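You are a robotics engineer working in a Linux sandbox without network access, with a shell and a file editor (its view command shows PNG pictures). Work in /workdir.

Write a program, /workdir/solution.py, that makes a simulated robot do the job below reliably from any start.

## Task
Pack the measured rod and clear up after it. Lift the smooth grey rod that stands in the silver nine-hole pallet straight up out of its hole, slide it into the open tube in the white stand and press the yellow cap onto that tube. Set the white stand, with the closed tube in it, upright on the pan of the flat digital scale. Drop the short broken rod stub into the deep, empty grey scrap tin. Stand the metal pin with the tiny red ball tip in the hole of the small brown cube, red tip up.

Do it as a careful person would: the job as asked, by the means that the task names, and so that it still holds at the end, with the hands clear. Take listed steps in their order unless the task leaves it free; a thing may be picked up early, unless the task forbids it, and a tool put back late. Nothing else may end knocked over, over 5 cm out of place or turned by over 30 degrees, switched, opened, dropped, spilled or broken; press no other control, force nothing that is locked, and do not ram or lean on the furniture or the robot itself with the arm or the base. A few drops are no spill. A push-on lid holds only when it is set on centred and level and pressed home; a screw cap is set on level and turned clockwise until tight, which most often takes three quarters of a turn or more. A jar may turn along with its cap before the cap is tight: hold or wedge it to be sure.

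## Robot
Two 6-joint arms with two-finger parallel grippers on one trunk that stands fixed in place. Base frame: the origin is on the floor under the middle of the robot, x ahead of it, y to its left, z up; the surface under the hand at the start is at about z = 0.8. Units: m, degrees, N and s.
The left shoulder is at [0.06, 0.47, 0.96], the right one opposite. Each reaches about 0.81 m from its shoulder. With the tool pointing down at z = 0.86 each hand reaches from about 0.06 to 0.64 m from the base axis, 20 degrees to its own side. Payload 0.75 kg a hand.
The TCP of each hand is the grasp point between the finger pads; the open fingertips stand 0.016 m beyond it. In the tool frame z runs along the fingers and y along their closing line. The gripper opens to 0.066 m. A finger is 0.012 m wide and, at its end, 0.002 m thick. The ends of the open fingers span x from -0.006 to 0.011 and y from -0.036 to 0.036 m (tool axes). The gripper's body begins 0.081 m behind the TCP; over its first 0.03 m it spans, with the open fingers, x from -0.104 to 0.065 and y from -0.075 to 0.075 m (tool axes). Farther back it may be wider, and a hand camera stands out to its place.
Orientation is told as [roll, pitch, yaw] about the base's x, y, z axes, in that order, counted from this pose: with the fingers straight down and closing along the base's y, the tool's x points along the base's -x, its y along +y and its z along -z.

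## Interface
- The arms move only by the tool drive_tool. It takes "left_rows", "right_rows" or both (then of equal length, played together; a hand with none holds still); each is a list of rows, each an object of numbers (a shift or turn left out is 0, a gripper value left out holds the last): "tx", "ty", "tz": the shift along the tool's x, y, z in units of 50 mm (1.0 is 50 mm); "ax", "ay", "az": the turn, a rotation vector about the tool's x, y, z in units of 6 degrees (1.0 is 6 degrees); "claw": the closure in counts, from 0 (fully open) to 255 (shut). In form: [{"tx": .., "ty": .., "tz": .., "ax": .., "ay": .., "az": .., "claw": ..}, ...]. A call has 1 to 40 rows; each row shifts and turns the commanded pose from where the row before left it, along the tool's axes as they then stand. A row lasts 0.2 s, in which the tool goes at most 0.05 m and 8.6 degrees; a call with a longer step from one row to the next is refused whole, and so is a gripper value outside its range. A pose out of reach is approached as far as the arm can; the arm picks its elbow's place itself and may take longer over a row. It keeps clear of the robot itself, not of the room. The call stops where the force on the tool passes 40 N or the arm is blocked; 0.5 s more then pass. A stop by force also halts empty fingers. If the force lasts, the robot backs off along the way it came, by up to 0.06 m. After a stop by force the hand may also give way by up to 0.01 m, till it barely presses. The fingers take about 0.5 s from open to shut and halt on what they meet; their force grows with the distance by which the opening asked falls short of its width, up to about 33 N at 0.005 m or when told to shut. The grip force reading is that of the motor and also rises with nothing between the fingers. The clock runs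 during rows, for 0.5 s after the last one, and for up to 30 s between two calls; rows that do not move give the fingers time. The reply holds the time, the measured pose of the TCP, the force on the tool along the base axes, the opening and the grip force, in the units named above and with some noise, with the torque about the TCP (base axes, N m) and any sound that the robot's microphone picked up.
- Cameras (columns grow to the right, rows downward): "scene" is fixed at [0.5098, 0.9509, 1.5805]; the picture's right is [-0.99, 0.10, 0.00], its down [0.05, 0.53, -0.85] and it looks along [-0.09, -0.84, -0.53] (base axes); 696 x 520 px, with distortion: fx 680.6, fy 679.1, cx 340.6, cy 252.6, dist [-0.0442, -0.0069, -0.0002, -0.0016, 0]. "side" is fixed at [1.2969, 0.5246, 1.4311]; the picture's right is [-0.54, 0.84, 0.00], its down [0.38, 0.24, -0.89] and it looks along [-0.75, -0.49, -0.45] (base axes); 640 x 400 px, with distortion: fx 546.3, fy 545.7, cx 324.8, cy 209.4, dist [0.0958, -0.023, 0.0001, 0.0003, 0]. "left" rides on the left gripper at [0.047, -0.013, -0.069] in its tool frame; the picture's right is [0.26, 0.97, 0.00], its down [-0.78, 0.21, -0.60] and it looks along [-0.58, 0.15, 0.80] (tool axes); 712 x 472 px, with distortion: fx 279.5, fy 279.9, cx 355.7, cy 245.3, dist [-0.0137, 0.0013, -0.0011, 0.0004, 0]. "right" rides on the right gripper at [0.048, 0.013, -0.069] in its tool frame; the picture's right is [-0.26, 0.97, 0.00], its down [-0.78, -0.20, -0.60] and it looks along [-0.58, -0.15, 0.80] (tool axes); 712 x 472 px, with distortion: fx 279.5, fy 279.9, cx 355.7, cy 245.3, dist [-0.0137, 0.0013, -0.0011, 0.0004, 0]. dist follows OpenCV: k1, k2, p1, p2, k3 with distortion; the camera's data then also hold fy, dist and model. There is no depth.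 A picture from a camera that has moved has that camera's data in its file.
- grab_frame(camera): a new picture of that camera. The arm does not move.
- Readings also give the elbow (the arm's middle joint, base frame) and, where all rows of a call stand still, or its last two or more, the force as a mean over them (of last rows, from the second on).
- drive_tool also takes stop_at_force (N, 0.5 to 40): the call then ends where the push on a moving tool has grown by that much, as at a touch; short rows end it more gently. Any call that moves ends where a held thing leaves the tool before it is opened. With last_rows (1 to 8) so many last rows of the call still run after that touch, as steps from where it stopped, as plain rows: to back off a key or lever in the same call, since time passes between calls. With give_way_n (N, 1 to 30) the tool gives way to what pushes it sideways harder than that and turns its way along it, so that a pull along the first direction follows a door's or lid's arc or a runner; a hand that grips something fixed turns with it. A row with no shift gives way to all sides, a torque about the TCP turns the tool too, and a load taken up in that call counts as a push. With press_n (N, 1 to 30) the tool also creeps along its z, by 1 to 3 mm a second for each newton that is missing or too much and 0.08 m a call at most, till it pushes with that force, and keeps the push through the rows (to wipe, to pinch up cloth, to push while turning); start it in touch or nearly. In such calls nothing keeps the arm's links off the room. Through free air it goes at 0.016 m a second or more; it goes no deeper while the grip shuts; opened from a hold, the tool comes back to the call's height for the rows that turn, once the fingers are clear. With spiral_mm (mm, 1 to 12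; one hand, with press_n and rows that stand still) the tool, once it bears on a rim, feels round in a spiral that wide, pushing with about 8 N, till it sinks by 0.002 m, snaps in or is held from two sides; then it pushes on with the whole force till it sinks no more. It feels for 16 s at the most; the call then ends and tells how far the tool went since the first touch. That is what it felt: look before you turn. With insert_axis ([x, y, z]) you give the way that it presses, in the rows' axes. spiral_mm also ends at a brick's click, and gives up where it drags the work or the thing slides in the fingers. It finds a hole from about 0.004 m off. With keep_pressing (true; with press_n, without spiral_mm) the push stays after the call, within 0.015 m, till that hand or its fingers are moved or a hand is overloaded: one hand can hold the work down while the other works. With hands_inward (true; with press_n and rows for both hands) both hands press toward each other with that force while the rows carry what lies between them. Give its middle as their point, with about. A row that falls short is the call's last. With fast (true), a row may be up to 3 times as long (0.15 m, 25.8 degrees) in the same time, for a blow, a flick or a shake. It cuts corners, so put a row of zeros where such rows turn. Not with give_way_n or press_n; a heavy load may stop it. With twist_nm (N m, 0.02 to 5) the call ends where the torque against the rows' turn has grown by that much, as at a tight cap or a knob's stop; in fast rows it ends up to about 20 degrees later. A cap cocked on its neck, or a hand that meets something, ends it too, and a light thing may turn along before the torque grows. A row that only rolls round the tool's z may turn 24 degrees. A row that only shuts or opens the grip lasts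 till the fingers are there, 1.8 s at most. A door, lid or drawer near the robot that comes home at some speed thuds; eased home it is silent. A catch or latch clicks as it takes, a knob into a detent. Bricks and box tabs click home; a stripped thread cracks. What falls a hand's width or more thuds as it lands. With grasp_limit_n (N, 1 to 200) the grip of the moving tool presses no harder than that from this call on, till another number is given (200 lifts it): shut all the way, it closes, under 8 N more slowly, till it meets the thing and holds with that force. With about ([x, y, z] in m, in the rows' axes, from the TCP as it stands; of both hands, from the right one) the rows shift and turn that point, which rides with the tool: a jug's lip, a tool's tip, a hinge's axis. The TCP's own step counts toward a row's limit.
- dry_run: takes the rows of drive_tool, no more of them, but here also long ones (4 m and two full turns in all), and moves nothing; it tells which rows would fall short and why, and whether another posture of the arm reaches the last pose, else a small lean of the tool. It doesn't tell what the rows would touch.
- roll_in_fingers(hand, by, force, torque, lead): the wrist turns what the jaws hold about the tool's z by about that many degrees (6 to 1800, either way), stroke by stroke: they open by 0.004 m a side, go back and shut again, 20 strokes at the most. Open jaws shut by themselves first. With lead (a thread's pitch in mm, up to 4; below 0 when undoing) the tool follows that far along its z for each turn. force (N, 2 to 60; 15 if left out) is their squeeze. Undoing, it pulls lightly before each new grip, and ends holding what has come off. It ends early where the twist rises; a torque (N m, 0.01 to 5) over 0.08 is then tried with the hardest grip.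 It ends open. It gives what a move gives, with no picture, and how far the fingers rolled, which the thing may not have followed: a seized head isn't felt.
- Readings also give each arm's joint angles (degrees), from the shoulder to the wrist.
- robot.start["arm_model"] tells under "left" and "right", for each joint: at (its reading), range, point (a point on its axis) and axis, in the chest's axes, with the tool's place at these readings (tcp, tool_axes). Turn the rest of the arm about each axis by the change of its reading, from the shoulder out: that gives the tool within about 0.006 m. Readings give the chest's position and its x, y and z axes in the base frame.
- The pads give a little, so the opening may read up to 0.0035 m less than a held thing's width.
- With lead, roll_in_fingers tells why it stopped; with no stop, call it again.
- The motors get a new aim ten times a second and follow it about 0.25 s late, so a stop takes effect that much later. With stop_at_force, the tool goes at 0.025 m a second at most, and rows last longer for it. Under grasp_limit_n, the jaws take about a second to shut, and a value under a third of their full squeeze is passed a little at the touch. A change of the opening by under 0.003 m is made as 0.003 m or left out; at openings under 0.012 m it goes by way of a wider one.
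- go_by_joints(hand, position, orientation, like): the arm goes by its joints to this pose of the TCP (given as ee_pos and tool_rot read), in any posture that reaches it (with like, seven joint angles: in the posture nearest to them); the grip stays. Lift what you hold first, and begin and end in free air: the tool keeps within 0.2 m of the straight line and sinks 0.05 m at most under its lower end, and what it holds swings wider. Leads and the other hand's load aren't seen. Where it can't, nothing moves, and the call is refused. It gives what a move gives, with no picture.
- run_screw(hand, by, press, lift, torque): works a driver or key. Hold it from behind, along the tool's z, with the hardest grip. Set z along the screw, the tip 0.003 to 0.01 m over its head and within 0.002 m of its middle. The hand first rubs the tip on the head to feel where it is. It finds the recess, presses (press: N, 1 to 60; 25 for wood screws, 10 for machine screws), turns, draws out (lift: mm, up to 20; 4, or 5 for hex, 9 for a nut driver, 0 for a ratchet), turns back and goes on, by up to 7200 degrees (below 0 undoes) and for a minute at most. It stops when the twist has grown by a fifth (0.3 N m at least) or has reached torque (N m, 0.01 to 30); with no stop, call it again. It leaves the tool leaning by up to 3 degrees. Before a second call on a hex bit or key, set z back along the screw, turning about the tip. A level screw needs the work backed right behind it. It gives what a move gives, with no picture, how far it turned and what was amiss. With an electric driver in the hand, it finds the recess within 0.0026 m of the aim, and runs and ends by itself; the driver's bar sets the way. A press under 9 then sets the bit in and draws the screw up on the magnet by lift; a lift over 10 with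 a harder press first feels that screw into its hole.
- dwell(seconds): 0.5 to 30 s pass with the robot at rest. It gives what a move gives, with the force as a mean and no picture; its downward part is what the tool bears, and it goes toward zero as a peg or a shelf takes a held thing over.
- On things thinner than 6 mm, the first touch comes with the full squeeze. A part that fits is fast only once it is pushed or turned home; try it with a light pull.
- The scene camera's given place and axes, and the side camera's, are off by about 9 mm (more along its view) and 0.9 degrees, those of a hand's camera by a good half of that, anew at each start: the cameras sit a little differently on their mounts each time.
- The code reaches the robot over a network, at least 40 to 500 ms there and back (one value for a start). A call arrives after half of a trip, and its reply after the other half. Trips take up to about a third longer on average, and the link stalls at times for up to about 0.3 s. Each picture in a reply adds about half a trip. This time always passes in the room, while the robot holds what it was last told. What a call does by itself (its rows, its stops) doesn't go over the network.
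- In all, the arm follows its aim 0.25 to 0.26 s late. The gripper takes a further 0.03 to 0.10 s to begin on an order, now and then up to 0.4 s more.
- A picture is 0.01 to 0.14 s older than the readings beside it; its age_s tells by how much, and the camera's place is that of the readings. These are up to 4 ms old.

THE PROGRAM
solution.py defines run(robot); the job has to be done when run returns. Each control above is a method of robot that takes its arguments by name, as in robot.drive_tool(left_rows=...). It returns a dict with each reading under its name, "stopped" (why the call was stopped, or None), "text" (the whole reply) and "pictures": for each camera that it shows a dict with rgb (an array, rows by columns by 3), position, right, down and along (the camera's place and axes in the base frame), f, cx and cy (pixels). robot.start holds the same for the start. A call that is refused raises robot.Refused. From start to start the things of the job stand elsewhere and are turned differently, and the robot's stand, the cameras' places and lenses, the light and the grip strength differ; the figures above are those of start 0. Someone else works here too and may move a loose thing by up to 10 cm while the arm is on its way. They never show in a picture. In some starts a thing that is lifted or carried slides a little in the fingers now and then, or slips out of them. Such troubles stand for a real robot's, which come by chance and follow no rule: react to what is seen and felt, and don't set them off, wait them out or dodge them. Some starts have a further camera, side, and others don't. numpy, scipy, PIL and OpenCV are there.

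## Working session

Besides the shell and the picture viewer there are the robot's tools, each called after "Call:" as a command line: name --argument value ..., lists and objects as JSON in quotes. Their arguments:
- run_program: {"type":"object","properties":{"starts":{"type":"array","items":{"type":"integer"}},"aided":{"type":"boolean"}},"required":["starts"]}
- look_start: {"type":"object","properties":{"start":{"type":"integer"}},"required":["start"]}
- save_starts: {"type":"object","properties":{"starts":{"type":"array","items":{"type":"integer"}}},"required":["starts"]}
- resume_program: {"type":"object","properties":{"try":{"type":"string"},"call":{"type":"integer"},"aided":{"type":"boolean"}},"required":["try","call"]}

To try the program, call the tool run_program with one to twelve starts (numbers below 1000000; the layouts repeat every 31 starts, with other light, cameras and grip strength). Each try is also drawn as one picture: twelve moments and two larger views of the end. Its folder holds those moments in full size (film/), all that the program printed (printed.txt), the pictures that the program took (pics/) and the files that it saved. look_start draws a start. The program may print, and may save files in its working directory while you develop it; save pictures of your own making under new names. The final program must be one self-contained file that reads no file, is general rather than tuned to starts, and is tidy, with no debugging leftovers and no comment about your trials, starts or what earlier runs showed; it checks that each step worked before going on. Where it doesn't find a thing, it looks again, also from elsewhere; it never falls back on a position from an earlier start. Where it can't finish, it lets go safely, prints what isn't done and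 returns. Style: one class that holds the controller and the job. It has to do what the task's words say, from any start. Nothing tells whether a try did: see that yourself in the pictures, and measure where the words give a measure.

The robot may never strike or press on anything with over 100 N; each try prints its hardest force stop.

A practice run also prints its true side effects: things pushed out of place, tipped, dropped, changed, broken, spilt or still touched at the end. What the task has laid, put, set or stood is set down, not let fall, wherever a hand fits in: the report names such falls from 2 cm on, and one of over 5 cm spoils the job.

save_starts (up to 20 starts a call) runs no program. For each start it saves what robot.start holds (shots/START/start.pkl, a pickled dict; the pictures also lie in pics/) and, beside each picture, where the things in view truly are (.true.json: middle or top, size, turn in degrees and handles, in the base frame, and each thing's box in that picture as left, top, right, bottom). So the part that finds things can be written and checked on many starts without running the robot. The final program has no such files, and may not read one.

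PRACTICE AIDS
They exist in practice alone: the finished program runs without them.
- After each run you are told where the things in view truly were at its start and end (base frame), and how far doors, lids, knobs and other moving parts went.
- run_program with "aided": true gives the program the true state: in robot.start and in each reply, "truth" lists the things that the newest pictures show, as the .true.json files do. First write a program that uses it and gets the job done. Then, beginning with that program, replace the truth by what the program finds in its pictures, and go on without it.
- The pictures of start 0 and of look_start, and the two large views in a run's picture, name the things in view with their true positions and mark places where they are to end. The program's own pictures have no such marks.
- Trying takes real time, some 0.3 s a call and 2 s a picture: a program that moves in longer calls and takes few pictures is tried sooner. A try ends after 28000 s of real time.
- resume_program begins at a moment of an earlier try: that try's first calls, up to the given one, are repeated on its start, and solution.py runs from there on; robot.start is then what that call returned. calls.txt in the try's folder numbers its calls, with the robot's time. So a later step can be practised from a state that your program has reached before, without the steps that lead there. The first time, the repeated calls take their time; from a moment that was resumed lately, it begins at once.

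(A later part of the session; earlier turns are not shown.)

```bash
cd /workdir; ls; wc -l src/*; cat src/10_base.py src/20_shapes.py
```

```text
__pycache__
dev
job.py
pics
runs
shots
solution.py
src
start0
  154 src/10_base.py
  134 src/20_shapes.py
  202 src/30_vision.py
  267 src/40_model.py
  223 src/50_move.py
  213 src/60_job.py
    4 src/90_run.py
 1197 total
"""Pack the measured rod and clear up after it.

The program keeps one model of the bench: a tree of poses (arm bases, joint offsets, hands, cameras
and things) with a common covariance. Every picture of a hand camera corrects that model, by fitting
the outlines of the things to the edges in the picture. So the arms are calibrated while the things
are found, and what a hand holds is measured in the fingers before it is put anywhere.

Lengths are in mm, with z counted from the bench top. Angles are in radians unless marked DEG.
"""
import copy
from types import SimpleNamespace as Record

import cv2
import numpy as np
from scipy import fft
from scipy.spatial import ConvexHull
from scipy.spatial.transform import Rotation

DEG = np.pi / 180
HANDS = ("right", "left")
BENCH_TOP = np.array([0.0, 0.0, 800.0])
UP = np.array([0.0, 0.0, 1.0])


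# ---------------------------------------------------------------- poses

def frame(rotation, position=(0, 0, 0)):
    pose = np.eye(4)
    pose[:3, :3], pose[:3, 3] = rotation, position
    return pose


def shift(x=0.0, y=0.0, z=0.0):
    return frame(np.eye(3), (x, y, z))


def turn(x=0.0, y=0.0, z=0.0):
    """The pose that turns by a rotation vector."""
    return frame(cv2.Rodrigues(np.array([x, y, z], float))[0])


def invert(pose):
    return frame(pose[:3, :3].T, -pose[:3, :3].T @ pose[:3, 3])


def carry(pose, points):
    return np.asarray(points) @ pose[:3, :3].T + pose[:3, 3]


def to_step(pose):
    """A pose as six numbers: its shift and its rotation vector."""
    return np.concatenate([pose[:3, 3], Rotation.from_matrix(pose[:3, :3]).as_rotvec()])


def from_step(step):
    return shift(*step[:3]) @ turn(*step[3:])


def adjoint(pose):
    """Takes a small step in a pose's own axes to the same step in its parent's axes."""
    result = np.zeros((6, 6))
    result[:3, :3] = result[3:, 3:] = pose[:3, :3]
    result[:3, 3:] = np.cross(pose[:3, 3], pose[:3, :3].T).T
    return result


def length(vectors):
    return np.linalg.norm(vectors, axis=-1)


def unit(vectors):
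    return vectors / (np.linalg.norm(vectors, axis=-1, keepdims=True) + 1e-12)


def tilt(pose):
    """The angle between a thing's axis and the vertical."""
    return np.arccos(np.clip(pose[2, 2], -1, 1))


def pointing(heading, lean):
    """A hand that points down, with its fingers swung out by lean toward heading."""
    return turn(z=heading) @ turn(y=np.pi - lean)


def spread(across, up, tip, spin):
    """Standard deviations of a pose, from mm and degrees."""
    return np.array([across, across, up, tip * DEG, tip * DEG, spin * DEG])


# ---------------------------------------------------------------- arms

JOINT_AXES = np.eye(3)[[2, 1, 1, 2, 1, 2]]
JOINT_LOW = np.array([-120, -60, 27, -110, 14, -168]) * DEG
JOINT_HIGH = np.array([120, 68, 150, 110, 116, 168]) * DEG


def read_pose(reply, hand):
    rotation = Rotation.from_euler("xyz", reply[hand + "_tool_rot"], degrees=True).as_matrix()
    return frame(rotation, 1000 * np.array(reply[hand + "_ee_pos"]) - BENCH_TOP) @ turn(y=np.pi)


def read_camera(shot):
    axes = np.array([shot["right"], shot["down"], shot["along"]]).T
    return frame(Rotation.from_matrix(axes).as_matrix(), 1000 * np.array(shot["position"]) - BENCH_TOP)


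def read_links(start, hand):
    """The shifts that lead to each of an arm's six joints, and from the last one to the TCP."""
    model = start["arm_model"][hand]
    shoulder, elbow, wrist = 1000 * np.array(model["point"])[[1, 3, 5]]
    swing = np.array(model["axis"][0]) * model["at"][0] * DEG
    links = np.zeros((7, 3))
    links[0] = shoulder + 1000 * np.array(start["chest position"]) - BENCH_TOP
    links[2] = (elbow - shoulder) @ (turn(*swing) @ turn(y=model["at"][1] * DEG))[:3, :3] * [1, 0, 1]
    links[3, 2] = length(wrist - elbow)
    links[6, 2] = length(1000 * np.array(model["tcp"]) - wrist)
    return links


def forward(links, joints):
    """The pose of the TCP, and the step that each joint gives it."""
    pose, steps = np.eye(4), []
    for link, axis, angle in zip(links, JOINT_AXES, joints):
        pose = pose @ shift(*link) @ turn(*axis * angle)
        steps.append(adjoint(pose)[:, 3:] @ axis)
    return pose @ shift(*links[6]), np.array(steps).T


def backward(links, pose, least_bend=0.0):
    """The joint angles for a pose of the TCP; the arm is stretched toward one out of reach."""
    x, y, z = pose[:3, 3] - links[6, 2] * pose[:3, 2] - links[0]
    upper, fore, crank = length(links[2]), links[3, 2], np.arctan2(links[2, 0], links[2, 2])
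    stretch = (x * x + y * y + z * z - upper ** 2 - fore ** 2) / (2 * upper * fore)
    bend = np.arccos(np.clip(stretch, -1, np.cos(least_bend)))
    waist, elbow = np.arctan2(y, x), bend + crank
    shoulder = np.arctan2(np.hypot(x, y), z) - np.arctan2(fore * np.sin(bend), upper + fore * np.cos(bend)) - crank
    wrist = turn(y=-shoulder - elbow) @ turn(z=-waist) @ pose
    return np.array([waist, shoulder, elbow, np.arctan2(wrist[1, 2], wrist[0, 2]), tilt(wrist),
                     np.arctan2(wrist[2, 1], -wrist[2, 0])])


def strain(joints):
    """How awkward a posture is; infinite outside the joints' working range."""
    room = np.minimum(joints - JOINT_LOW, JOINT_HIGH - joints)
    if room.min() < 0:
        return np.inf
    return 3 * np.exp(-room / (8 * DEG)).sum() + joints[3] ** 2 + 0.1 * joints[5] ** 2


def clumsiness(joints):
    """The same for fine work, which a stretched arm does badly."""
    return strain(joints) + (max(0, 85 - joints[2] / DEG) / 18) ** 2


# ---------------------------------------------------------------- shapes

# A tint weighs red, green and blue so that the inside of an outline comes out above its outside.
ANY = np.zeros(3)
BRIGHT = np.ones(3) / 3
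DARK = -BRIGHT
YELLOW = np.array([0.5, 0.5, -1.0])
BROWN = np.array([1.0, 0.0, -1.0])
RED = np.array([1.0, -0.6, -0.4])

PALLET_TOP, PALLET_HOLE_FLOOR, PALLET_PITCH = 64.0, 44.0, 42.0
PALLET_HOLES = [(PALLET_PITCH * i, PALLET_PITCH * j) for i in (-1, 0, 1) for j in (-1, 0, 1)]
STAND_TOP, TUBE_TOP, TUBE_FLOOR = 40.0, 94.2, 9.5
CUBE_TOP, CUBE_FLOOR = 40.0, 8.0
SCALE_TOP, TIN_TOP = 18.0, 75.5
ROD_LENGTH, CAP_HEIGHT, STUB_LENGTH = 100.0, 28.2, 30.0


def circle(radius, x=0.0, y=0.0, z=0.0, count=48):
    angles = np.arange(count) * 2 * np.pi / count
    return np.c_[x + radius * np.cos(angles), y + radius * np.sin(angles), np.full(count, z)]


def plate(half_x, half_y, radius, z):
    """A rectangle with round corners."""
    arc = circle(radius, z=z, count=24)
    corners = [(1, 1), (-1, 1), (-1, -1), (1, -1)]
    return np.vstack([np.roll(arc, -6 * i, 0)[:7] + [x * (half_x - radius), y * (half_y - radius), 0]
                      for i, (x, y) in enumerate(corners)])


def block(half_x, half_y, height, radius):
    """A box with round edges."""
    angles = np.linspace(0, 1.5, 5)
    return np.vstack([plate(half_x - inset, half_y - inset, radius - inset, z)
                      for inset, rise in zip(radius * (1 - np.cos(angles)), radius * (1 - np.sin(angles)))
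                      for z in (rise, height - rise)])


def lathe(*profile):
    return np.vstack([circle(radius, z=z) for radius, z in profile])


def face(points, tint, group=0):
    """A flat outline that looks along the thing's z. Each group of outlines counts alike in a match."""
    return Record(points=points, tint=tint, group=group, above=-np.inf, planes=None)


def solid(points, tint, group=0, above=-np.inf):
    """A convex body, whose silhouette counts from the height above on."""
    normals = np.vstack([circle(1, count=16), UP, -UP])
    return Record(points=points, tint=tint, group=group, above=above,
                  planes=np.c_[normals, (points @ normals.T).max(0)])


def outside(planes, points):
    """About how far points lie outside a convex body."""
    return (planes[:, :3] @ points.T - planes[:, 3:]).max(0)


def shape(top, period, *parts, mouth=0.0):
    """A thing with its top face at the height top. It looks the same every period degrees (0: round)."""
    skin = []
    solids = [part for part in parts if part.planes is not None]
    for part in solids:
        ticks = [np.linspace(low, high, 2 * int((high - low) / 14) + 3)
                 for low, high in zip(part.points.min(0), part.points.max(0))]
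        grid = np.stack(np.meshgrid(*ticks), -1).reshape(-1, 3)
        skin.append(grid[(np.abs(outside(part.planes, grid) + 1) < 2.5) & (length(grid[:, :2]) >= mouth)])
    return Record(top=top, period=period, parts=parts, solids=solids, skin=np.vstack(skin),
                  width=np.ptp(solids[0].points[:, 1]))


SHAPES = {
    "pallet": shape(PALLET_TOP, 180,
                    solid(np.vstack([plate(72, 72, 16, z) for z in (10, PALLET_TOP - 1)]), ANY, above=np.inf),
                    face(plate(72, 72, 16, 63.9), BRIGHT),
                    *[face(circle(9.1, x, y, 64.1), DARK, 1) for x, y in PALLET_HOLES],
                    *[face(circle(4.2, x, y, 64), DARK, 1) for x in (-21, 21) for y in (-61, 61)]),
    "scale": shape(SCALE_TOP, 360,
                   solid(np.vstack([plate(109, 84, 19, z) for z in (4, SCALE_TOP - 1)]), ANY, above=np.inf),
                   face(plate(109.1, 84.15, 19, 17.3), BRIGHT),
                   face(circle(9.5, -86.4, -55, 19.1), DARK, 1)),
    "stand": shape(STAND_TOP, 180,
                   solid(block(70, 19.85, STAND_TOP, 2.8), BRIGHT, above=8),
                   *[face(circle(10.5, x, 0, STAND_TOP), DARK, 1) for x in (-50, 50)]),
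    "cube": shape(CUBE_TOP, 90,
                  solid(block(19.75, 19.75, CUBE_TOP, 2.75), BROWN, above=8),
                  face(circle(5.95, z=CUBE_TOP), DARK, 1)),
    "tin": shape(TIN_TOP, 0,
                 solid(lathe((39.8, 0), (42.1, TIN_TOP)), ANY),
                 face(circle(40.1, z=TIN_TOP), DARK, 1), mouth=38),
    "cap": shape(CAP_HEIGHT, 0,
                 solid(lathe((12.35, 0), (12.35, CAP_HEIGHT - 1), (11.35, CAP_HEIGHT)), YELLOW),
                 face(circle(11.35, z=CAP_HEIGHT), ANY, 1)),
    "tube": shape(TUBE_TOP, 0,
                  solid(lathe((9.5, STAND_TOP), (9.5, TUBE_TOP)), ANY, above=45),
                  face(circle(6.55, z=TUBE_TOP), DARK, 1)),
    "rod": shape(ROD_LENGTH, 0,
                 solid(lathe((5, 0), (5, ROD_LENGTH)), ANY),
                 face(circle(5, z=ROD_LENGTH), ANY, 1)),
    "pin": shape(88, 0,
                 solid(lathe((5, 0), (5, 70), (1.5, 77)), ANY),
                 solid(lathe(*[(2.8 * np.sin(a), 85.5 - 2.8 * np.cos(a)) for a in np.linspace(0.05, 3.1, 11)]), RED, 1)),
    "stub": shape(STUB_LENGTH, 0,
                  solid(lathe((5.85, 0), (5.85, STUB_LENGTH)), ANY),
                  face(circle(5.85, z=STUB_LENGTH), ANY, 1)),
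}


def hull(*sections):
    """A convex body through rectangles (z, x from, x to, y from, y to)."""
    corners = np.array([(x, y, z) for z, *sides in sections for x in sides[:2] for y in sides[2:]], float)
    return Record(points=corners, planes=np.unique(ConvexHull(corners).equations.round(6), axis=0) * [1, 1, 1, -1])


def carry_planes(pose, planes):
    normals = planes[:, :3] @ pose[:3, :3].T
    return np.c_[normals, planes[:, 3] + normals @ pose[:3, 3]]


FINGER = [hull((16, -4, 8.5, 0, 3), (-33, -14, 20, 2, 21)),
          hull((-33, -14, 20, 2, 21), (-45, -20, 31, 3, 25), (-60, -25, 33, 3, 28), (-81, -25, 33, 3, 28))]
PALM = [hull((-81, -104, 65, -75, 75), (-140, -104, 65, -75, 75), (-220, -45, 45, -45, 45)),
        hull((-66, 38, 62, -30, 30), (-81, 33, 65, -30, 30))]


def fingers(gap):
    """The bodies of both fingers in the tool's axes."""
    sides = [np.diag([1, side, 1, 1]) @ shift(y=gap / 2) for side in (1, -1)]
    return [Record(points=carry(side, body.points), planes=carry_planes(side, body.planes))
            for side in sides for body in FINGER]
```

```bash
cd /workdir; cat src/30_vision.py
```

```text
# ---------------------------------------------------------------- pictures

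GAMMA = 2.2
MATCH = 0.6
FIT_SLACK = np.diag(spread(0.4, 0.4, 0.3, 0.3) ** 2)


def develop(shot):
    """A picture in linear light, with its gradients, its grain and its lens."""
    rgb = shot["rgb"].astype(np.float32)
    soft = cv2.GaussianBlur(rgb, (0, 0), 1.1)
    slopes = [cv2.Sobel(soft, cv2.CV_32F, *order, scale=1 / 8) for order in ((1, 0), (0, 1))]
    return Record(soft=soft, slopes=slopes, light=cv2.GaussianBlur((rgb / 255) ** GAMMA, (0, 0), 0.6),
                  grain=1.5 + 3 * np.median(np.abs(slopes[0])), size=np.array(rgb.shape[1::-1]),
                  focal=np.array([shot["f"], shot["fy"]]), centre=np.array([shot["cx"], shot["cy"]]),
                  distortion=shot["dist"][:4])


def project(picture, points):
    """The pixels of points given in the camera's axes."""
    x, y = np.moveaxis(points[..., :2] / np.maximum(points[..., 2:], 1), -1, 0)
    k1, k2, p1, p2 = picture.distortion
    square = np.minimum(x * x + y * y, 4)
    gain = 1 + square * (k1 + k2 * square) + 2 * (square < 4) * (p1 * y + p2 * x)
    return np.stack([x * gain + p2 * square, y * gain + p1 * square], -1) * picture.focal + picture.centre


def sample(image, pixels):
    return cv2.remap(image, pixels.astype(np.float32), None, cv2.INTER_LINEAR, borderMode=cv2.BORDER_REPLICATE)


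def in_sight(picture, points, blockers):
    """Which points lie in the picture and behind none of the convex bodies (all in the camera's axes)."""
    pixels = project(picture, points)
    seen = (points[:, 2] > 20) & (pixels > 4).all(1) & (pixels < picture.size - 5).all(1)
    for planes in blockers:
        rays = points[seen] - 2 * unit(points[seen])
        rates = planes[:, :3] @ rays.T + 1e-9
        reach = planes[:, 3:] / rates
        enter = np.where(rates < 0, reach, 0).max(0, initial=0)
        seen[seen] = enter >= np.where(rates > 0, reach, 1).min(0, initial=1)
    return seen


def outline(thing, view, spacing):
    """Marks on a thing's outlines, spacing (an angle) apart, for its pose view in the camera's axes.

    A mark is a row of point, tangent (both in the thing's axes), tint and group.
    """
    marks = [np.zeros((0, 10))]
    for part in thing.parts:
        seen = carry(view, part.points)
        ahead = seen[:, 2] > 10
        if ahead.mean() < 0.4:
            continue
        if part.planes is not None:
            flat = (1000 * seen[ahead, :2] / seen[ahead, 2:]).astype(np.float32)
            ring = part.points[ahead][cv2.convexHull(flat, returnPoints=False)[:, 0]]
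        elif view[:3, 2] @ unit(seen.mean(0)) < -0.2:
            ring = part.points[::-1]
        else:
            continue
        ring = np.vstack([ring, ring[:1]])
        run = np.r_[0, np.cumsum(length(np.diff(unit(carry(view, ring)), axis=0)))]
        count = int(np.clip(run[-1] / spacing, 12, 200))
        stops = (np.arange(count) + 0.5) * run[-1] / count
        points = np.stack([np.interp(stops, run, column) for column in ring.T], 1)
        tangents = unit(np.diff(ring, axis=0)[np.searchsorted(run, stops) - 1])
        rows = np.c_[points, tangents, np.tile([*part.tint, part.group], (count, 1))]
        if part is thing.parts[0] and thing.width < 30:
            rows[np.abs(tangents[:, 2]) < 0.7, 9] = 2
        marks.append(rows[points[:, 2] >= part.above])
    return np.vstack(marks)


def worth(marks):
    """Weights for marks, such that small groups are not drowned by large ones."""
    groups = marks[:, 9].astype(int)
    weights = 1 / np.sqrt(np.bincount(groups)[groups])
    return weights / weights.sum()


def lay(picture, marks, view):
    """The marks' pixels, their outward normals, and how far a step of the thing moves them along these."""
    points = carry(view, marks[:, :3])
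    pixels = project(picture, points)
    along = unit(project(picture, carry(view, marks[:, :3] + 0.01 * marks[:, 3:6])) - pixels)
    normals = along[:, ::-1] * [1, -1]
    across = normals * picture.focal / points[:, 2:]
    pull = np.c_[across, -(across * points[:, :2]).sum(1) / points[:, 2]] @ view[:3, :3]
    return pixels, normals, np.c_[pull, np.cross(marks[:, :3], pull)]


def contrast(marks, falls):
    """The strength of each mark's kind of edge, from the colours' outward falls (mark, place, colour)."""
    tints = marks[:, None, 6:9]
    return np.where(tints.any(2), (falls * tints).sum(2), np.sqrt((falls ** 2).mean(2)))


def gradients(picture, marks, pixels, normals):
    """The strength of each mark's kind of edge at pixels (mark, place), across the outline and along it."""
    right, down = (sample(slope, pixels) for slope in picture.slopes)
    x, y = normals.astype(np.float32).T[:, :, None, None]
    return contrast(marks, -right * x - down * y).clip(0), np.abs(contrast(marks, right * y - down * x))


def scan(picture, marks, believed, doubt):
    """Try a grid of poses along the ways in which doubt moves the marks most, and give the best one."""
    marks = marks[::1 + len(marks) // 100]
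    pixels, normals, _ = lay(picture, marks, believed)
    ways = np.linalg.cholesky(doubt).T
    moves = 100 * np.array([project(picture, carry(believed @ from_step(way / 100), marks[:, :3])) - pixels
                            for way in ways])
    mixes, sizes, _ = np.linalg.svd(moves.reshape(6, -1) / np.sqrt(len(marks)), full_matrices=False)
    counts = np.minimum((sizes[:3] * [2, 2, 1]).astype(int), [28, 28, 3])
    ticks = [3 * np.arange(-count, count + 1) / max(count, 1) for count in counts]
    trials = np.stack(np.meshgrid(*ticks), -1).reshape(-1, 3) @ mixes[:, :3].T
    across, along = gradients(picture, marks, pixels[:, None] + trials @ moves.transpose(1, 0, 2), normals)
    score = worth(marks) @ (across ** 2 / (across ** 2 + 4 * along ** 2 + picture.grain ** 2))
    return believed @ from_step(trials[np.argmax(score * (1 - length(trials) ** 2 / 80))] @ ways)


def edges(picture, marks, pixels, normals, reach):
    """For each mark: how far out its edge lies, how clear it is (0 to 1), and how much brighter inside."""
    ticks = np.arange(-np.ceil(reach) - 1, np.ceil(reach) + 1.1, 0.5)
    lines = pixels[:, None] + ticks[:, None] * normals[:, None]
    beside = (normals[:, ::-1] * [1, -1])[:, None]
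    light = sum(sample(picture.light, lines + side * beside) for side in (-1, 0, 1)) / 3
    to_grey = 255 / GAMMA * (light.mean((1, 2), keepdims=True) + 1e-3) ** (1 / GAMMA - 1)
    strength = contrast(marks, (light[:, :-2] - light[:, 2:]) * to_grey)
    inner, middle, outer = strength[:, :-2], strength[:, 1:-1], strength[:, 2:]
    peaks = (middle >= inner) & (middle > outer) & (middle > picture.grain)
    best = (peaks * np.sqrt(np.abs(middle)) * np.exp(-0.8 * (ticks[2:-2] / reach) ** 2)).argmax(1)
    at = np.arange(len(marks)), best
    found = peaks.any(1)
    offsets = ticks[best + 2] + (inner[at] - outer[at]) / np.minimum(inner[at] - 2 * middle[at] + outer[at], -1e-6) / 4
    within, without = light[:, :-4][at].mean(1), light[:, 4:][at].mean(1)
    return found * offsets, found * np.clip(middle[at] / 15, 0, 1), (within - without) / (within + without + 1e-3)


def fit_outline(picture, marks, view, believed, doubt):
    """Move a thing from the pose view until its marks lie on edges; doubt is the covariance of believed.

    Gives the pose, what the edges alone tell of it (weight and pull), and the share of marks matched.
    A seventh unknown takes up the glare that makes bright things look larger.
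    """
    prior = np.zeros((7, 7))
    prior[:6, :6], prior[6, 6] = np.linalg.inv(doubt), 1 / 0.4 ** 2
    slopes = lay(picture, marks, view)[2]
    widest = np.sqrt(((slopes @ doubt) * slopes).sum(1).max())
    trust = min(1, 25 / len(marks)) / 0.3 ** 2
    for reach in np.r_[np.geomspace(np.clip(widest, 3, 7), 2, 4), 2]:
        pixels, normals, slopes = lay(picture, marks, view)
        offsets, clear, glare = edges(picture, marks, pixels, normals, reach)
        slopes = np.c_[slopes, glare]
        back = np.r_[to_step(invert(view) @ believed), 0]
        step = np.zeros(7)
        for width in (0.6, 0.4, 0.3, 0.3):
            weighted = slopes.T * trust * clear / (1 + ((offsets - slopes @ step) / (width * reach)) ** 2)
            weight, pull = weighted @ slopes, weighted @ offsets
            step = np.linalg.solve(weight + prior, pull + prior @ back)
        last, view = view, view @ from_step(step[:6])
    across, along = gradients(picture, marks, (pixels + offsets[:, None] * normals)[:, None], normals)
    near = np.abs(offsets - slopes @ step) < 0.8 + 0.2 * length(slopes[:, :3])
    groups = marks[:, 9].astype(int)
    counts = np.bincount(groups)
    shares = np.bincount(groups, near & (clear > 0) & (across > 1.5 * along)[:, 0]) / np.maximum(counts, 1)
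    leak = weight[:6, 6] / (weight[6, 6] + prior[6, 6])
    surprise = back @ prior @ back
    return Record(view=last, weight=weight[:6, :6] - np.outer(leak, weight[6, :6]), pull=pull[:6] - leak * pull[6],
                  match=np.average(shares, weights=np.minimum(counts, 12)) * (surprise < 40), surprise=surprise)


def edge_map(picture, points, tint):
    """Edges at a grid of points (camera's axes), as complex numbers that hold twice their direction."""
    colours = sample(picture.soft, project(picture, points))
    if tint.min() < 0 < tint.max():
        colours = (colours @ tint)[..., None]
    along_x, along_y = np.gradient(colours, axis=(0, 1))
    slopes = along_x + 1j * along_y
    return (slopes ** 2).mean(2) / ((np.abs(slopes) ** 2).mean(2) + picture.grain ** 2)


def best_places(field, cell, marks, yaws, count):
    """Where marks seen from above fit an edge map best: rows of score, cell indices and yaw."""
    size = [fft.next_fast_len(side) for side in field.shape]
    spectrum = fft.fft2(field.astype(np.complex64), size)
    points, normals = (marks[:, 0] + 1j * marks[:, 1]) / cell, marks[:, 4] - 1j * marks[:, 3]
    best, best_yaw = np.zeros(size, np.float32), np.zeros(size)
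    for yaw in yaws:
        turned = points * np.exp(1j * yaw)
        template = np.zeros(size, np.complex64)
        np.add.at(template, (np.rint(turned.real).astype(int), np.rint(turned.imag).astype(int)),
                  worth(marks) * (normals * np.exp(1j * yaw)) ** 2)
        score = fft.ifft2(spectrum * fft.fft2(template).conj()).real
        best_yaw[score > best] = yaw
        best = np.maximum(best, score)
    rows, columns = np.nonzero((best == cv2.dilate(best, np.ones((9, 9)))) & (best > 0.05))
    places = np.c_[best[rows, columns], rows, columns, best_yaw[rows, columns]]
    return places[np.argsort(-places[:, 0])[:count]]
```

```bash
cd /workdir; cat src/40_model.py
```

```text
# ---------------------------------------------------------------- the job

OPEN = 66.0
# The right arm's base fixes where the model's bench lies and how it is turned.
BASE_DOUBT = {"right": spread(0.1, 4, 0.5, 0.01), "left": spread(8, 4, 0.5, 1)}
JOINT_DOUBT = np.array([0.01, 0.6, 0.6, 3, 2, 2.5]) * DEG
PLAY = spread(0.3, 0.3, 0.07, 0.07)
# A joint sags past its command by SAG. It sticks until it is wound up by STICK, and creeps in over CREEP seconds.
SAG = np.array([0.0, 0.6, 0.0, 0.0, 0.15, 0.0]) * DEG
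STICK = np.array([0.16, 1.05, 0.36, 0.18, 0.2, 0.18]) * DEG
NOTICE = np.array([0.06, 0.15, 0.1, 0.2, 0.1, 0.2]) * DEG
CREEP = np.array([12.0, 40.0, 8.0, 10.0, 8.0, 10.0])
CRUISE = 180.0
SIGHT_LINE = unit(np.array([0.0, -0.45, 1.0]))
WORK_AREA = np.array([[200, -580], [760, 420]])
PAD, TOE = np.array([1.0, 0.0, 4.0]), np.array([-4.0, 0.0, 16.0])
SURVEY = [(460, -330, 0), (460, -450, 0), (330, -330, 0), (460, -200, 0), (340, -100, 0),
          (580, -130, 0), (560, 30, 0), (400, 100, 0)]
UPRIGHT, LYING, UPSIDE_DOWN = turn(), turn(y=np.pi / 2), turn(y=np.pi)
# The ways in which the small things may rest, each with the height of what they rest on.
RESTS = {
    "rod": [(LYING, floor) for floor in (0.0, SCALE_TOP, PALLET_TOP)],
    "pin": [(LYING, floor) for floor in (PALLET_TOP, 0.0, SCALE_TOP)],
    "cap": [(rest, floor) for floor in (0.0, SCALE_TOP) for rest in (UPRIGHT, LYING)],
    "stub": [(rest, floor) for floor in (0.0, SCALE_TOP) for rest in (UPRIGHT, LYING)],
}


class Packer:
    """The controller and the job."""

    def __init__(self, robot):
        self.robot = robot
        self.reply = robot.start
        self.links = {hand: read_links(robot.start, hand) for hand in HANDS}
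        self.command = {hand: read_pose(robot.start, hand) for hand in HANDS}
        self.windup = {hand: np.zeros(6) for hand in HANDS}
        self.nodes = {}
        self.covariance = np.zeros((0, 0))
        for hand in HANDS:
            shoulder = shift(*self.links[hand][0])
            mount = invert(self.command[hand]) @ read_camera(robot.start["pictures"][hand])
            self.add_node(hand + " base", None, shoulder, BASE_DOUBT[hand])
            self.add_node(hand + " arm", hand + " base", invert(shoulder), JOINT_DOUBT)
            self.nodes[hand + " arm"].joints = self.joints(hand)
            self.add_node(hand, hand + " arm", np.eye(4), PLAY)
            self.add_node(hand + " camera", hand, mount, spread(3.5, 5, 0.5, 0.5))
        for name in SHAPES:
            self.add_node(name, None, np.eye(4), np.zeros(6))

    # ------------------------------------------------------------ the model

    def add_node(self, name, parent, pose, deviations):
        span = slice(len(self.covariance), len(self.covariance) + 6)
        self.nodes[name] = Record(parent=parent, pose=pose, span=span, known=False, joints=None, offsets=np.zeros(6))
        self.covariance = np.pad(self.covariance, (0, 6))
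        self.covariance[span, span] = np.diag(deviations ** 2)

    def chain(self, name):
        """A node's pose over the bench, and the step that each unknown of the model gives it."""
        if name is None:
            return np.eye(4), np.zeros((6, len(self.covariance)))
        node = self.nodes[name]
        pose, steps = self.chain(node.parent)
        pose = pose @ node.pose
        steps[:, node.span] = adjoint(pose)
        if node.joints is not None:
            tool, by_joint = forward(self.links[name.split()[0]], node.joints + node.offsets)
            steps[:, node.span] @= by_joint
            pose = pose @ tool
        return pose, steps

    def relative(self, origin, name):
        """The same for a node as seen from another one, with the steps in its own axes."""
        (base, base_steps), (pose, steps) = self.chain(origin), self.chain(name)
        return invert(base) @ pose, adjoint(invert(pose)) @ (steps - base_steps)

    def pose(self, name, origin=None):
        return invert(self.chain(origin)[0]) @ self.chain(name)[0]

    def known(self):
        return [name for name in SHAPES if self.nodes[name].known]

    def riders(self, name):
        """The known things that move with a node."""
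        direct = [other for other in self.known() if self.nodes[other].parent == name]
        return direct + [rider for other in direct for rider in self.riders(other)]

    def put(self, name, parent, pose, deviations):
        """Begin anew with a thing, at a pose in its parent's axes."""
        node = self.nodes[name]
        node.parent, node.pose, node.known = parent, pose, True
        self.covariance[node.span] = self.covariance[:, node.span] = 0
        self.loosen(name, deviations)

    def forget(self, name):
        for lost in [name] + self.riders(name):
            self.nodes[lost].known = False

    def loosen(self, name, deviations, about=None):
        """Allow for a thing having moved, in the axes of the pose about (else upright ones at its foot)."""
        pose, span = self.pose(name), self.nodes[name].span
        steps = adjoint(invert(pose) @ (shift(*pose[:3, 3]) if about is None else about)) * deviations
        self.covariance[span, span] += steps @ steps.T

    def attach(self, name, parent):
        """From now on a thing moves with another node."""
        node = self.nodes[name]
        change = np.eye(len(self.covariance))
        node.pose, change[node.span] = self.relative(parent, name)
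        node.parent = parent
        self.covariance = change @ self.covariance @ change.T

    def assume(self, hand, joints):
        """Set an arm's readings. What was learnt about its play fades as the posture changes."""
        arm, play = self.nodes[hand + " arm"], self.nodes[hand]
        kept = np.exp(-length(joints - arm.joints) / (20 * DEG))
        arm.joints = joints
        play.pose = from_step(kept * to_step(play.pose))
        self.covariance[play.span] *= kept
        self.covariance[:, play.span] *= kept
        self.covariance[play.span, play.span] += (1 - kept ** 2) * np.diag(PLAY ** 2)

    def correct(self, origin, name, fit):
        """Take in a measurement of a thing's pose as seen from another node (an iterated Kalman step)."""
        taken = np.zeros(len(self.covariance))
        for _ in range(3):
            view, steps = self.relative(origin, name)
            shared = self.covariance @ steps.T
            gain = shared @ np.linalg.inv(np.eye(6) + fit.weight @ steps @ shared)
            change = gain @ (fit.pull + fit.weight @ (to_step(invert(view) @ fit.view) + steps @ taken)) - taken
            taken += change
            for node in self.nodes.values():
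                if node.joints is None:
                    node.pose = node.pose @ from_step(change[node.span])
                else:
                    node.offsets = node.offsets + change[node.span]
        self.covariance = self.covariance - gain @ fit.weight @ shared.T
        self.covariance = (self.covariance + self.covariance.T) / 2

    def snapshot(self):
        return copy.deepcopy((self.nodes, self.covariance))

    def restore(self, snapshot):
        self.nodes, self.covariance = copy.deepcopy(snapshot)

    # ------------------------------------------------------------ seeing

    def blockers(self, picture, name, bench):
        """The bodies that may hide a thing, as planes in the axes of a camera that sees the bench at a pose."""
        holder = self.nodes[name].parent
        bodies = [(invert(self.nodes[picture.hand + " camera"].pose), fingers(picture.gap + 7 * (holder == picture.hand)), 1.5)]
        if holder in HANDS and holder != picture.hand:
            bodies.append((bench @ self.pose(holder), fingers(self.gap(holder)) + PALM, 1.5))
        bodies += [(bench @ self.pose(other), SHAPES[other].solids, 0.7) for other in self.known() if other != name]
        return [carry_planes(pose, part.planes + [0, 0, 0, margin]) for pose, parts, margin in bodies for part in parts]

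    def marks_in_sight(self, picture, name, view):
        """The marks of a thing that a picture shows if it has the pose view, and their share."""
        marks = outline(SHAPES[name], view, 3 / picture.focal[0])
        seen = in_sight(picture, carry(view, marks[:, :3]), self.blockers(picture, name, view @ invert(self.pose(name))))
        return marks[seen], seen.mean() if seen.sum() >= 12 else 0.0

    def observe(self, picture, name):
        """Correct the model by where a picture shows a thing. Gives the fit, or None if it can't be seen."""
        camera = picture.hand + " camera"
        self.assume(picture.hand, picture.joints)
        believed, steps = self.relative(camera, name)
        doubt = steps @ self.covariance @ steps.T
        doubt += FIT_SLACK + 0.003 * np.diag(np.diag(doubt))
        marks, shown = self.marks_in_sight(picture, name, believed)
        if shown < 0.25:
            return None
        view = scan(picture, marks, believed, doubt)
        marks, shown = self.marks_in_sight(picture, name, view)
        if shown < 0.25:
            return None
        fit = fit_outline(picture, marks, view, believed, doubt)
        fit.shown = shown
        if fit.match >= MATCH:
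            self.correct(camera, name, fit)
        return fit

    def photograph(self, hand):
        picture = develop(self.robot.grab_frame(camera=hand)["pictures"][hand])
        picture.hand, picture.joints, picture.gap = hand, self.joints(hand), self.gap(hand)
        return picture

    def look(self, hand):
        """Take a picture and follow every known thing in it."""
        picture = self.photograph(hand)
        picture.fits = {name: fit for name in self.known() if (fit := self.observe(picture, name))}
        picture.seen = {name for name, fit in picture.fits.items() if fit.match >= MATCH}
        return picture

    def bench_map(self, pictures, name, level, cell):
        """The pictures' edges, laid over one another on a level above the bench."""
        ticks = [np.arange(low, high, cell) for low, high in WORK_AREA.T]
        grid = np.stack(np.meshgrid(*ticks, level, indexing="ij"), -1)[:, :, 0]
        total, weights = 0, 0
        for picture in pictures:
            self.assume(picture.hand, picture.joints)
            camera = self.pose(picture.hand + " camera")
            points = carry(invert(camera), grid)
            coarse = points[2::4, 2::4]
            seen = in_sight(picture, coarse.reshape(-1, 3), self.blockers(picture, name, invert(camera)))
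            steepness = (camera[2, 3] - level) / length(coarse)
            weight = cv2.resize(seen.reshape(steepness.shape) * (steepness > 0.45) * steepness ** 2, grid.shape[1::-1])
            total = total + weight * edge_map(picture, points, SHAPES[name].parts[0].tint)
            weights = weights + weight
        return total / (weights + 0.3)

    def support(self, point):
        """The height of the surface under a point."""
        tops = [SHAPES[name].top for name in ("pallet", "stand", "scale") if self.nodes[name].known
                and outside(SHAPES[name].solids[0].planes, carry(invert(self.pose(name)), [[*point[:2], 14]]))[0] < 0]
        return max(tops, default=0.0)

    def guesses(self, pictures, name, rest, floor):
        """Poses at which a thing may rest on a level: rest turns it onto the side that is down."""
        thing = SHAPES[name]
        heights = carry(rest, thing.solids[0].points)[:, 2]
        lying = abs(rest[2, 2]) < 0.5
        rest = shift(lying * -thing.top / 2, 0, floor - min(heights.min(), 0)) @ rest
        level = floor + (thing.width / 2 if lying else thing.top)
        cell = 2.5 if thing.width > 30 else 1.5
        marks = outline(thing, turn(x=np.pi) @ shift(z=-5000) @ rest, cell / 5000)
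        marks[:, :3], marks[:, 3:6] = carry(rest, marks[:, :3]), marks[:, 3:6] @ rest[:3, :3].T
        yaws = np.arange(0, (360 if lying else thing.period) * DEG + 1e-6, 3 * cell / length(marks[:, :2]).max())
        poses = []
        for _, row, column, yaw in best_places(self.bench_map(pictures, name, level, cell), cell, marks, yaws, 60):
            place = WORK_AREA[0] + cell * np.array([row, column])
            if self.support(place) == floor:
                poses.append(shift(*place) @ turn(z=yaw) @ rest)
        return poses[:4]

    def options(self, pictures, name):
        """Where a thing may be, as lists of (parent, pose, deviations); the usual places come first."""
        if name == "tube":
            yield [("stand", np.eye(4), spread(0.7, 0.2, 0.5, 1))] * self.nodes["stand"].known
            return
        if name == "rod" and self.nodes["pallet"].known:
            yield [("pallet", shift(x, y, PALLET_HOLE_FLOOR), spread(0.4, 0.2, 0.5, 1)) for x, y in PALLET_HOLES]
        across = 25 if len(pictures) == 1 else 4
        for rest, floor in RESTS.get(name, [(UPRIGHT, 0.0)]):
            yield [(None, pose, spread(across, 0.2, 0.1, 4)) for pose in self.guesses(pictures, name, rest, floor)]

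    def find(self, pictures, name):
        """Search pictures for a thing, and adopt the place that they bear out best."""
        self.forget(name)
        before = best = self.snapshot()
        most = 0.0
        for options in self.options(pictures, name):
            for option in options:
                self.put(name, *option)
                fits = [fit for picture in pictures if (fit := self.observe(picture, name))]
                evidence = sum(fit.shown * (fit.match - 0.5) for fit in fits) - 0.3
                if evidence > most:
                    most, best = evidence, self.snapshot()
                self.restore(before)
            if most > 0:
                break
        self.restore(best)
        for hand in HANDS:
            self.assume(hand, self.joints(hand))
        return most > 0
```

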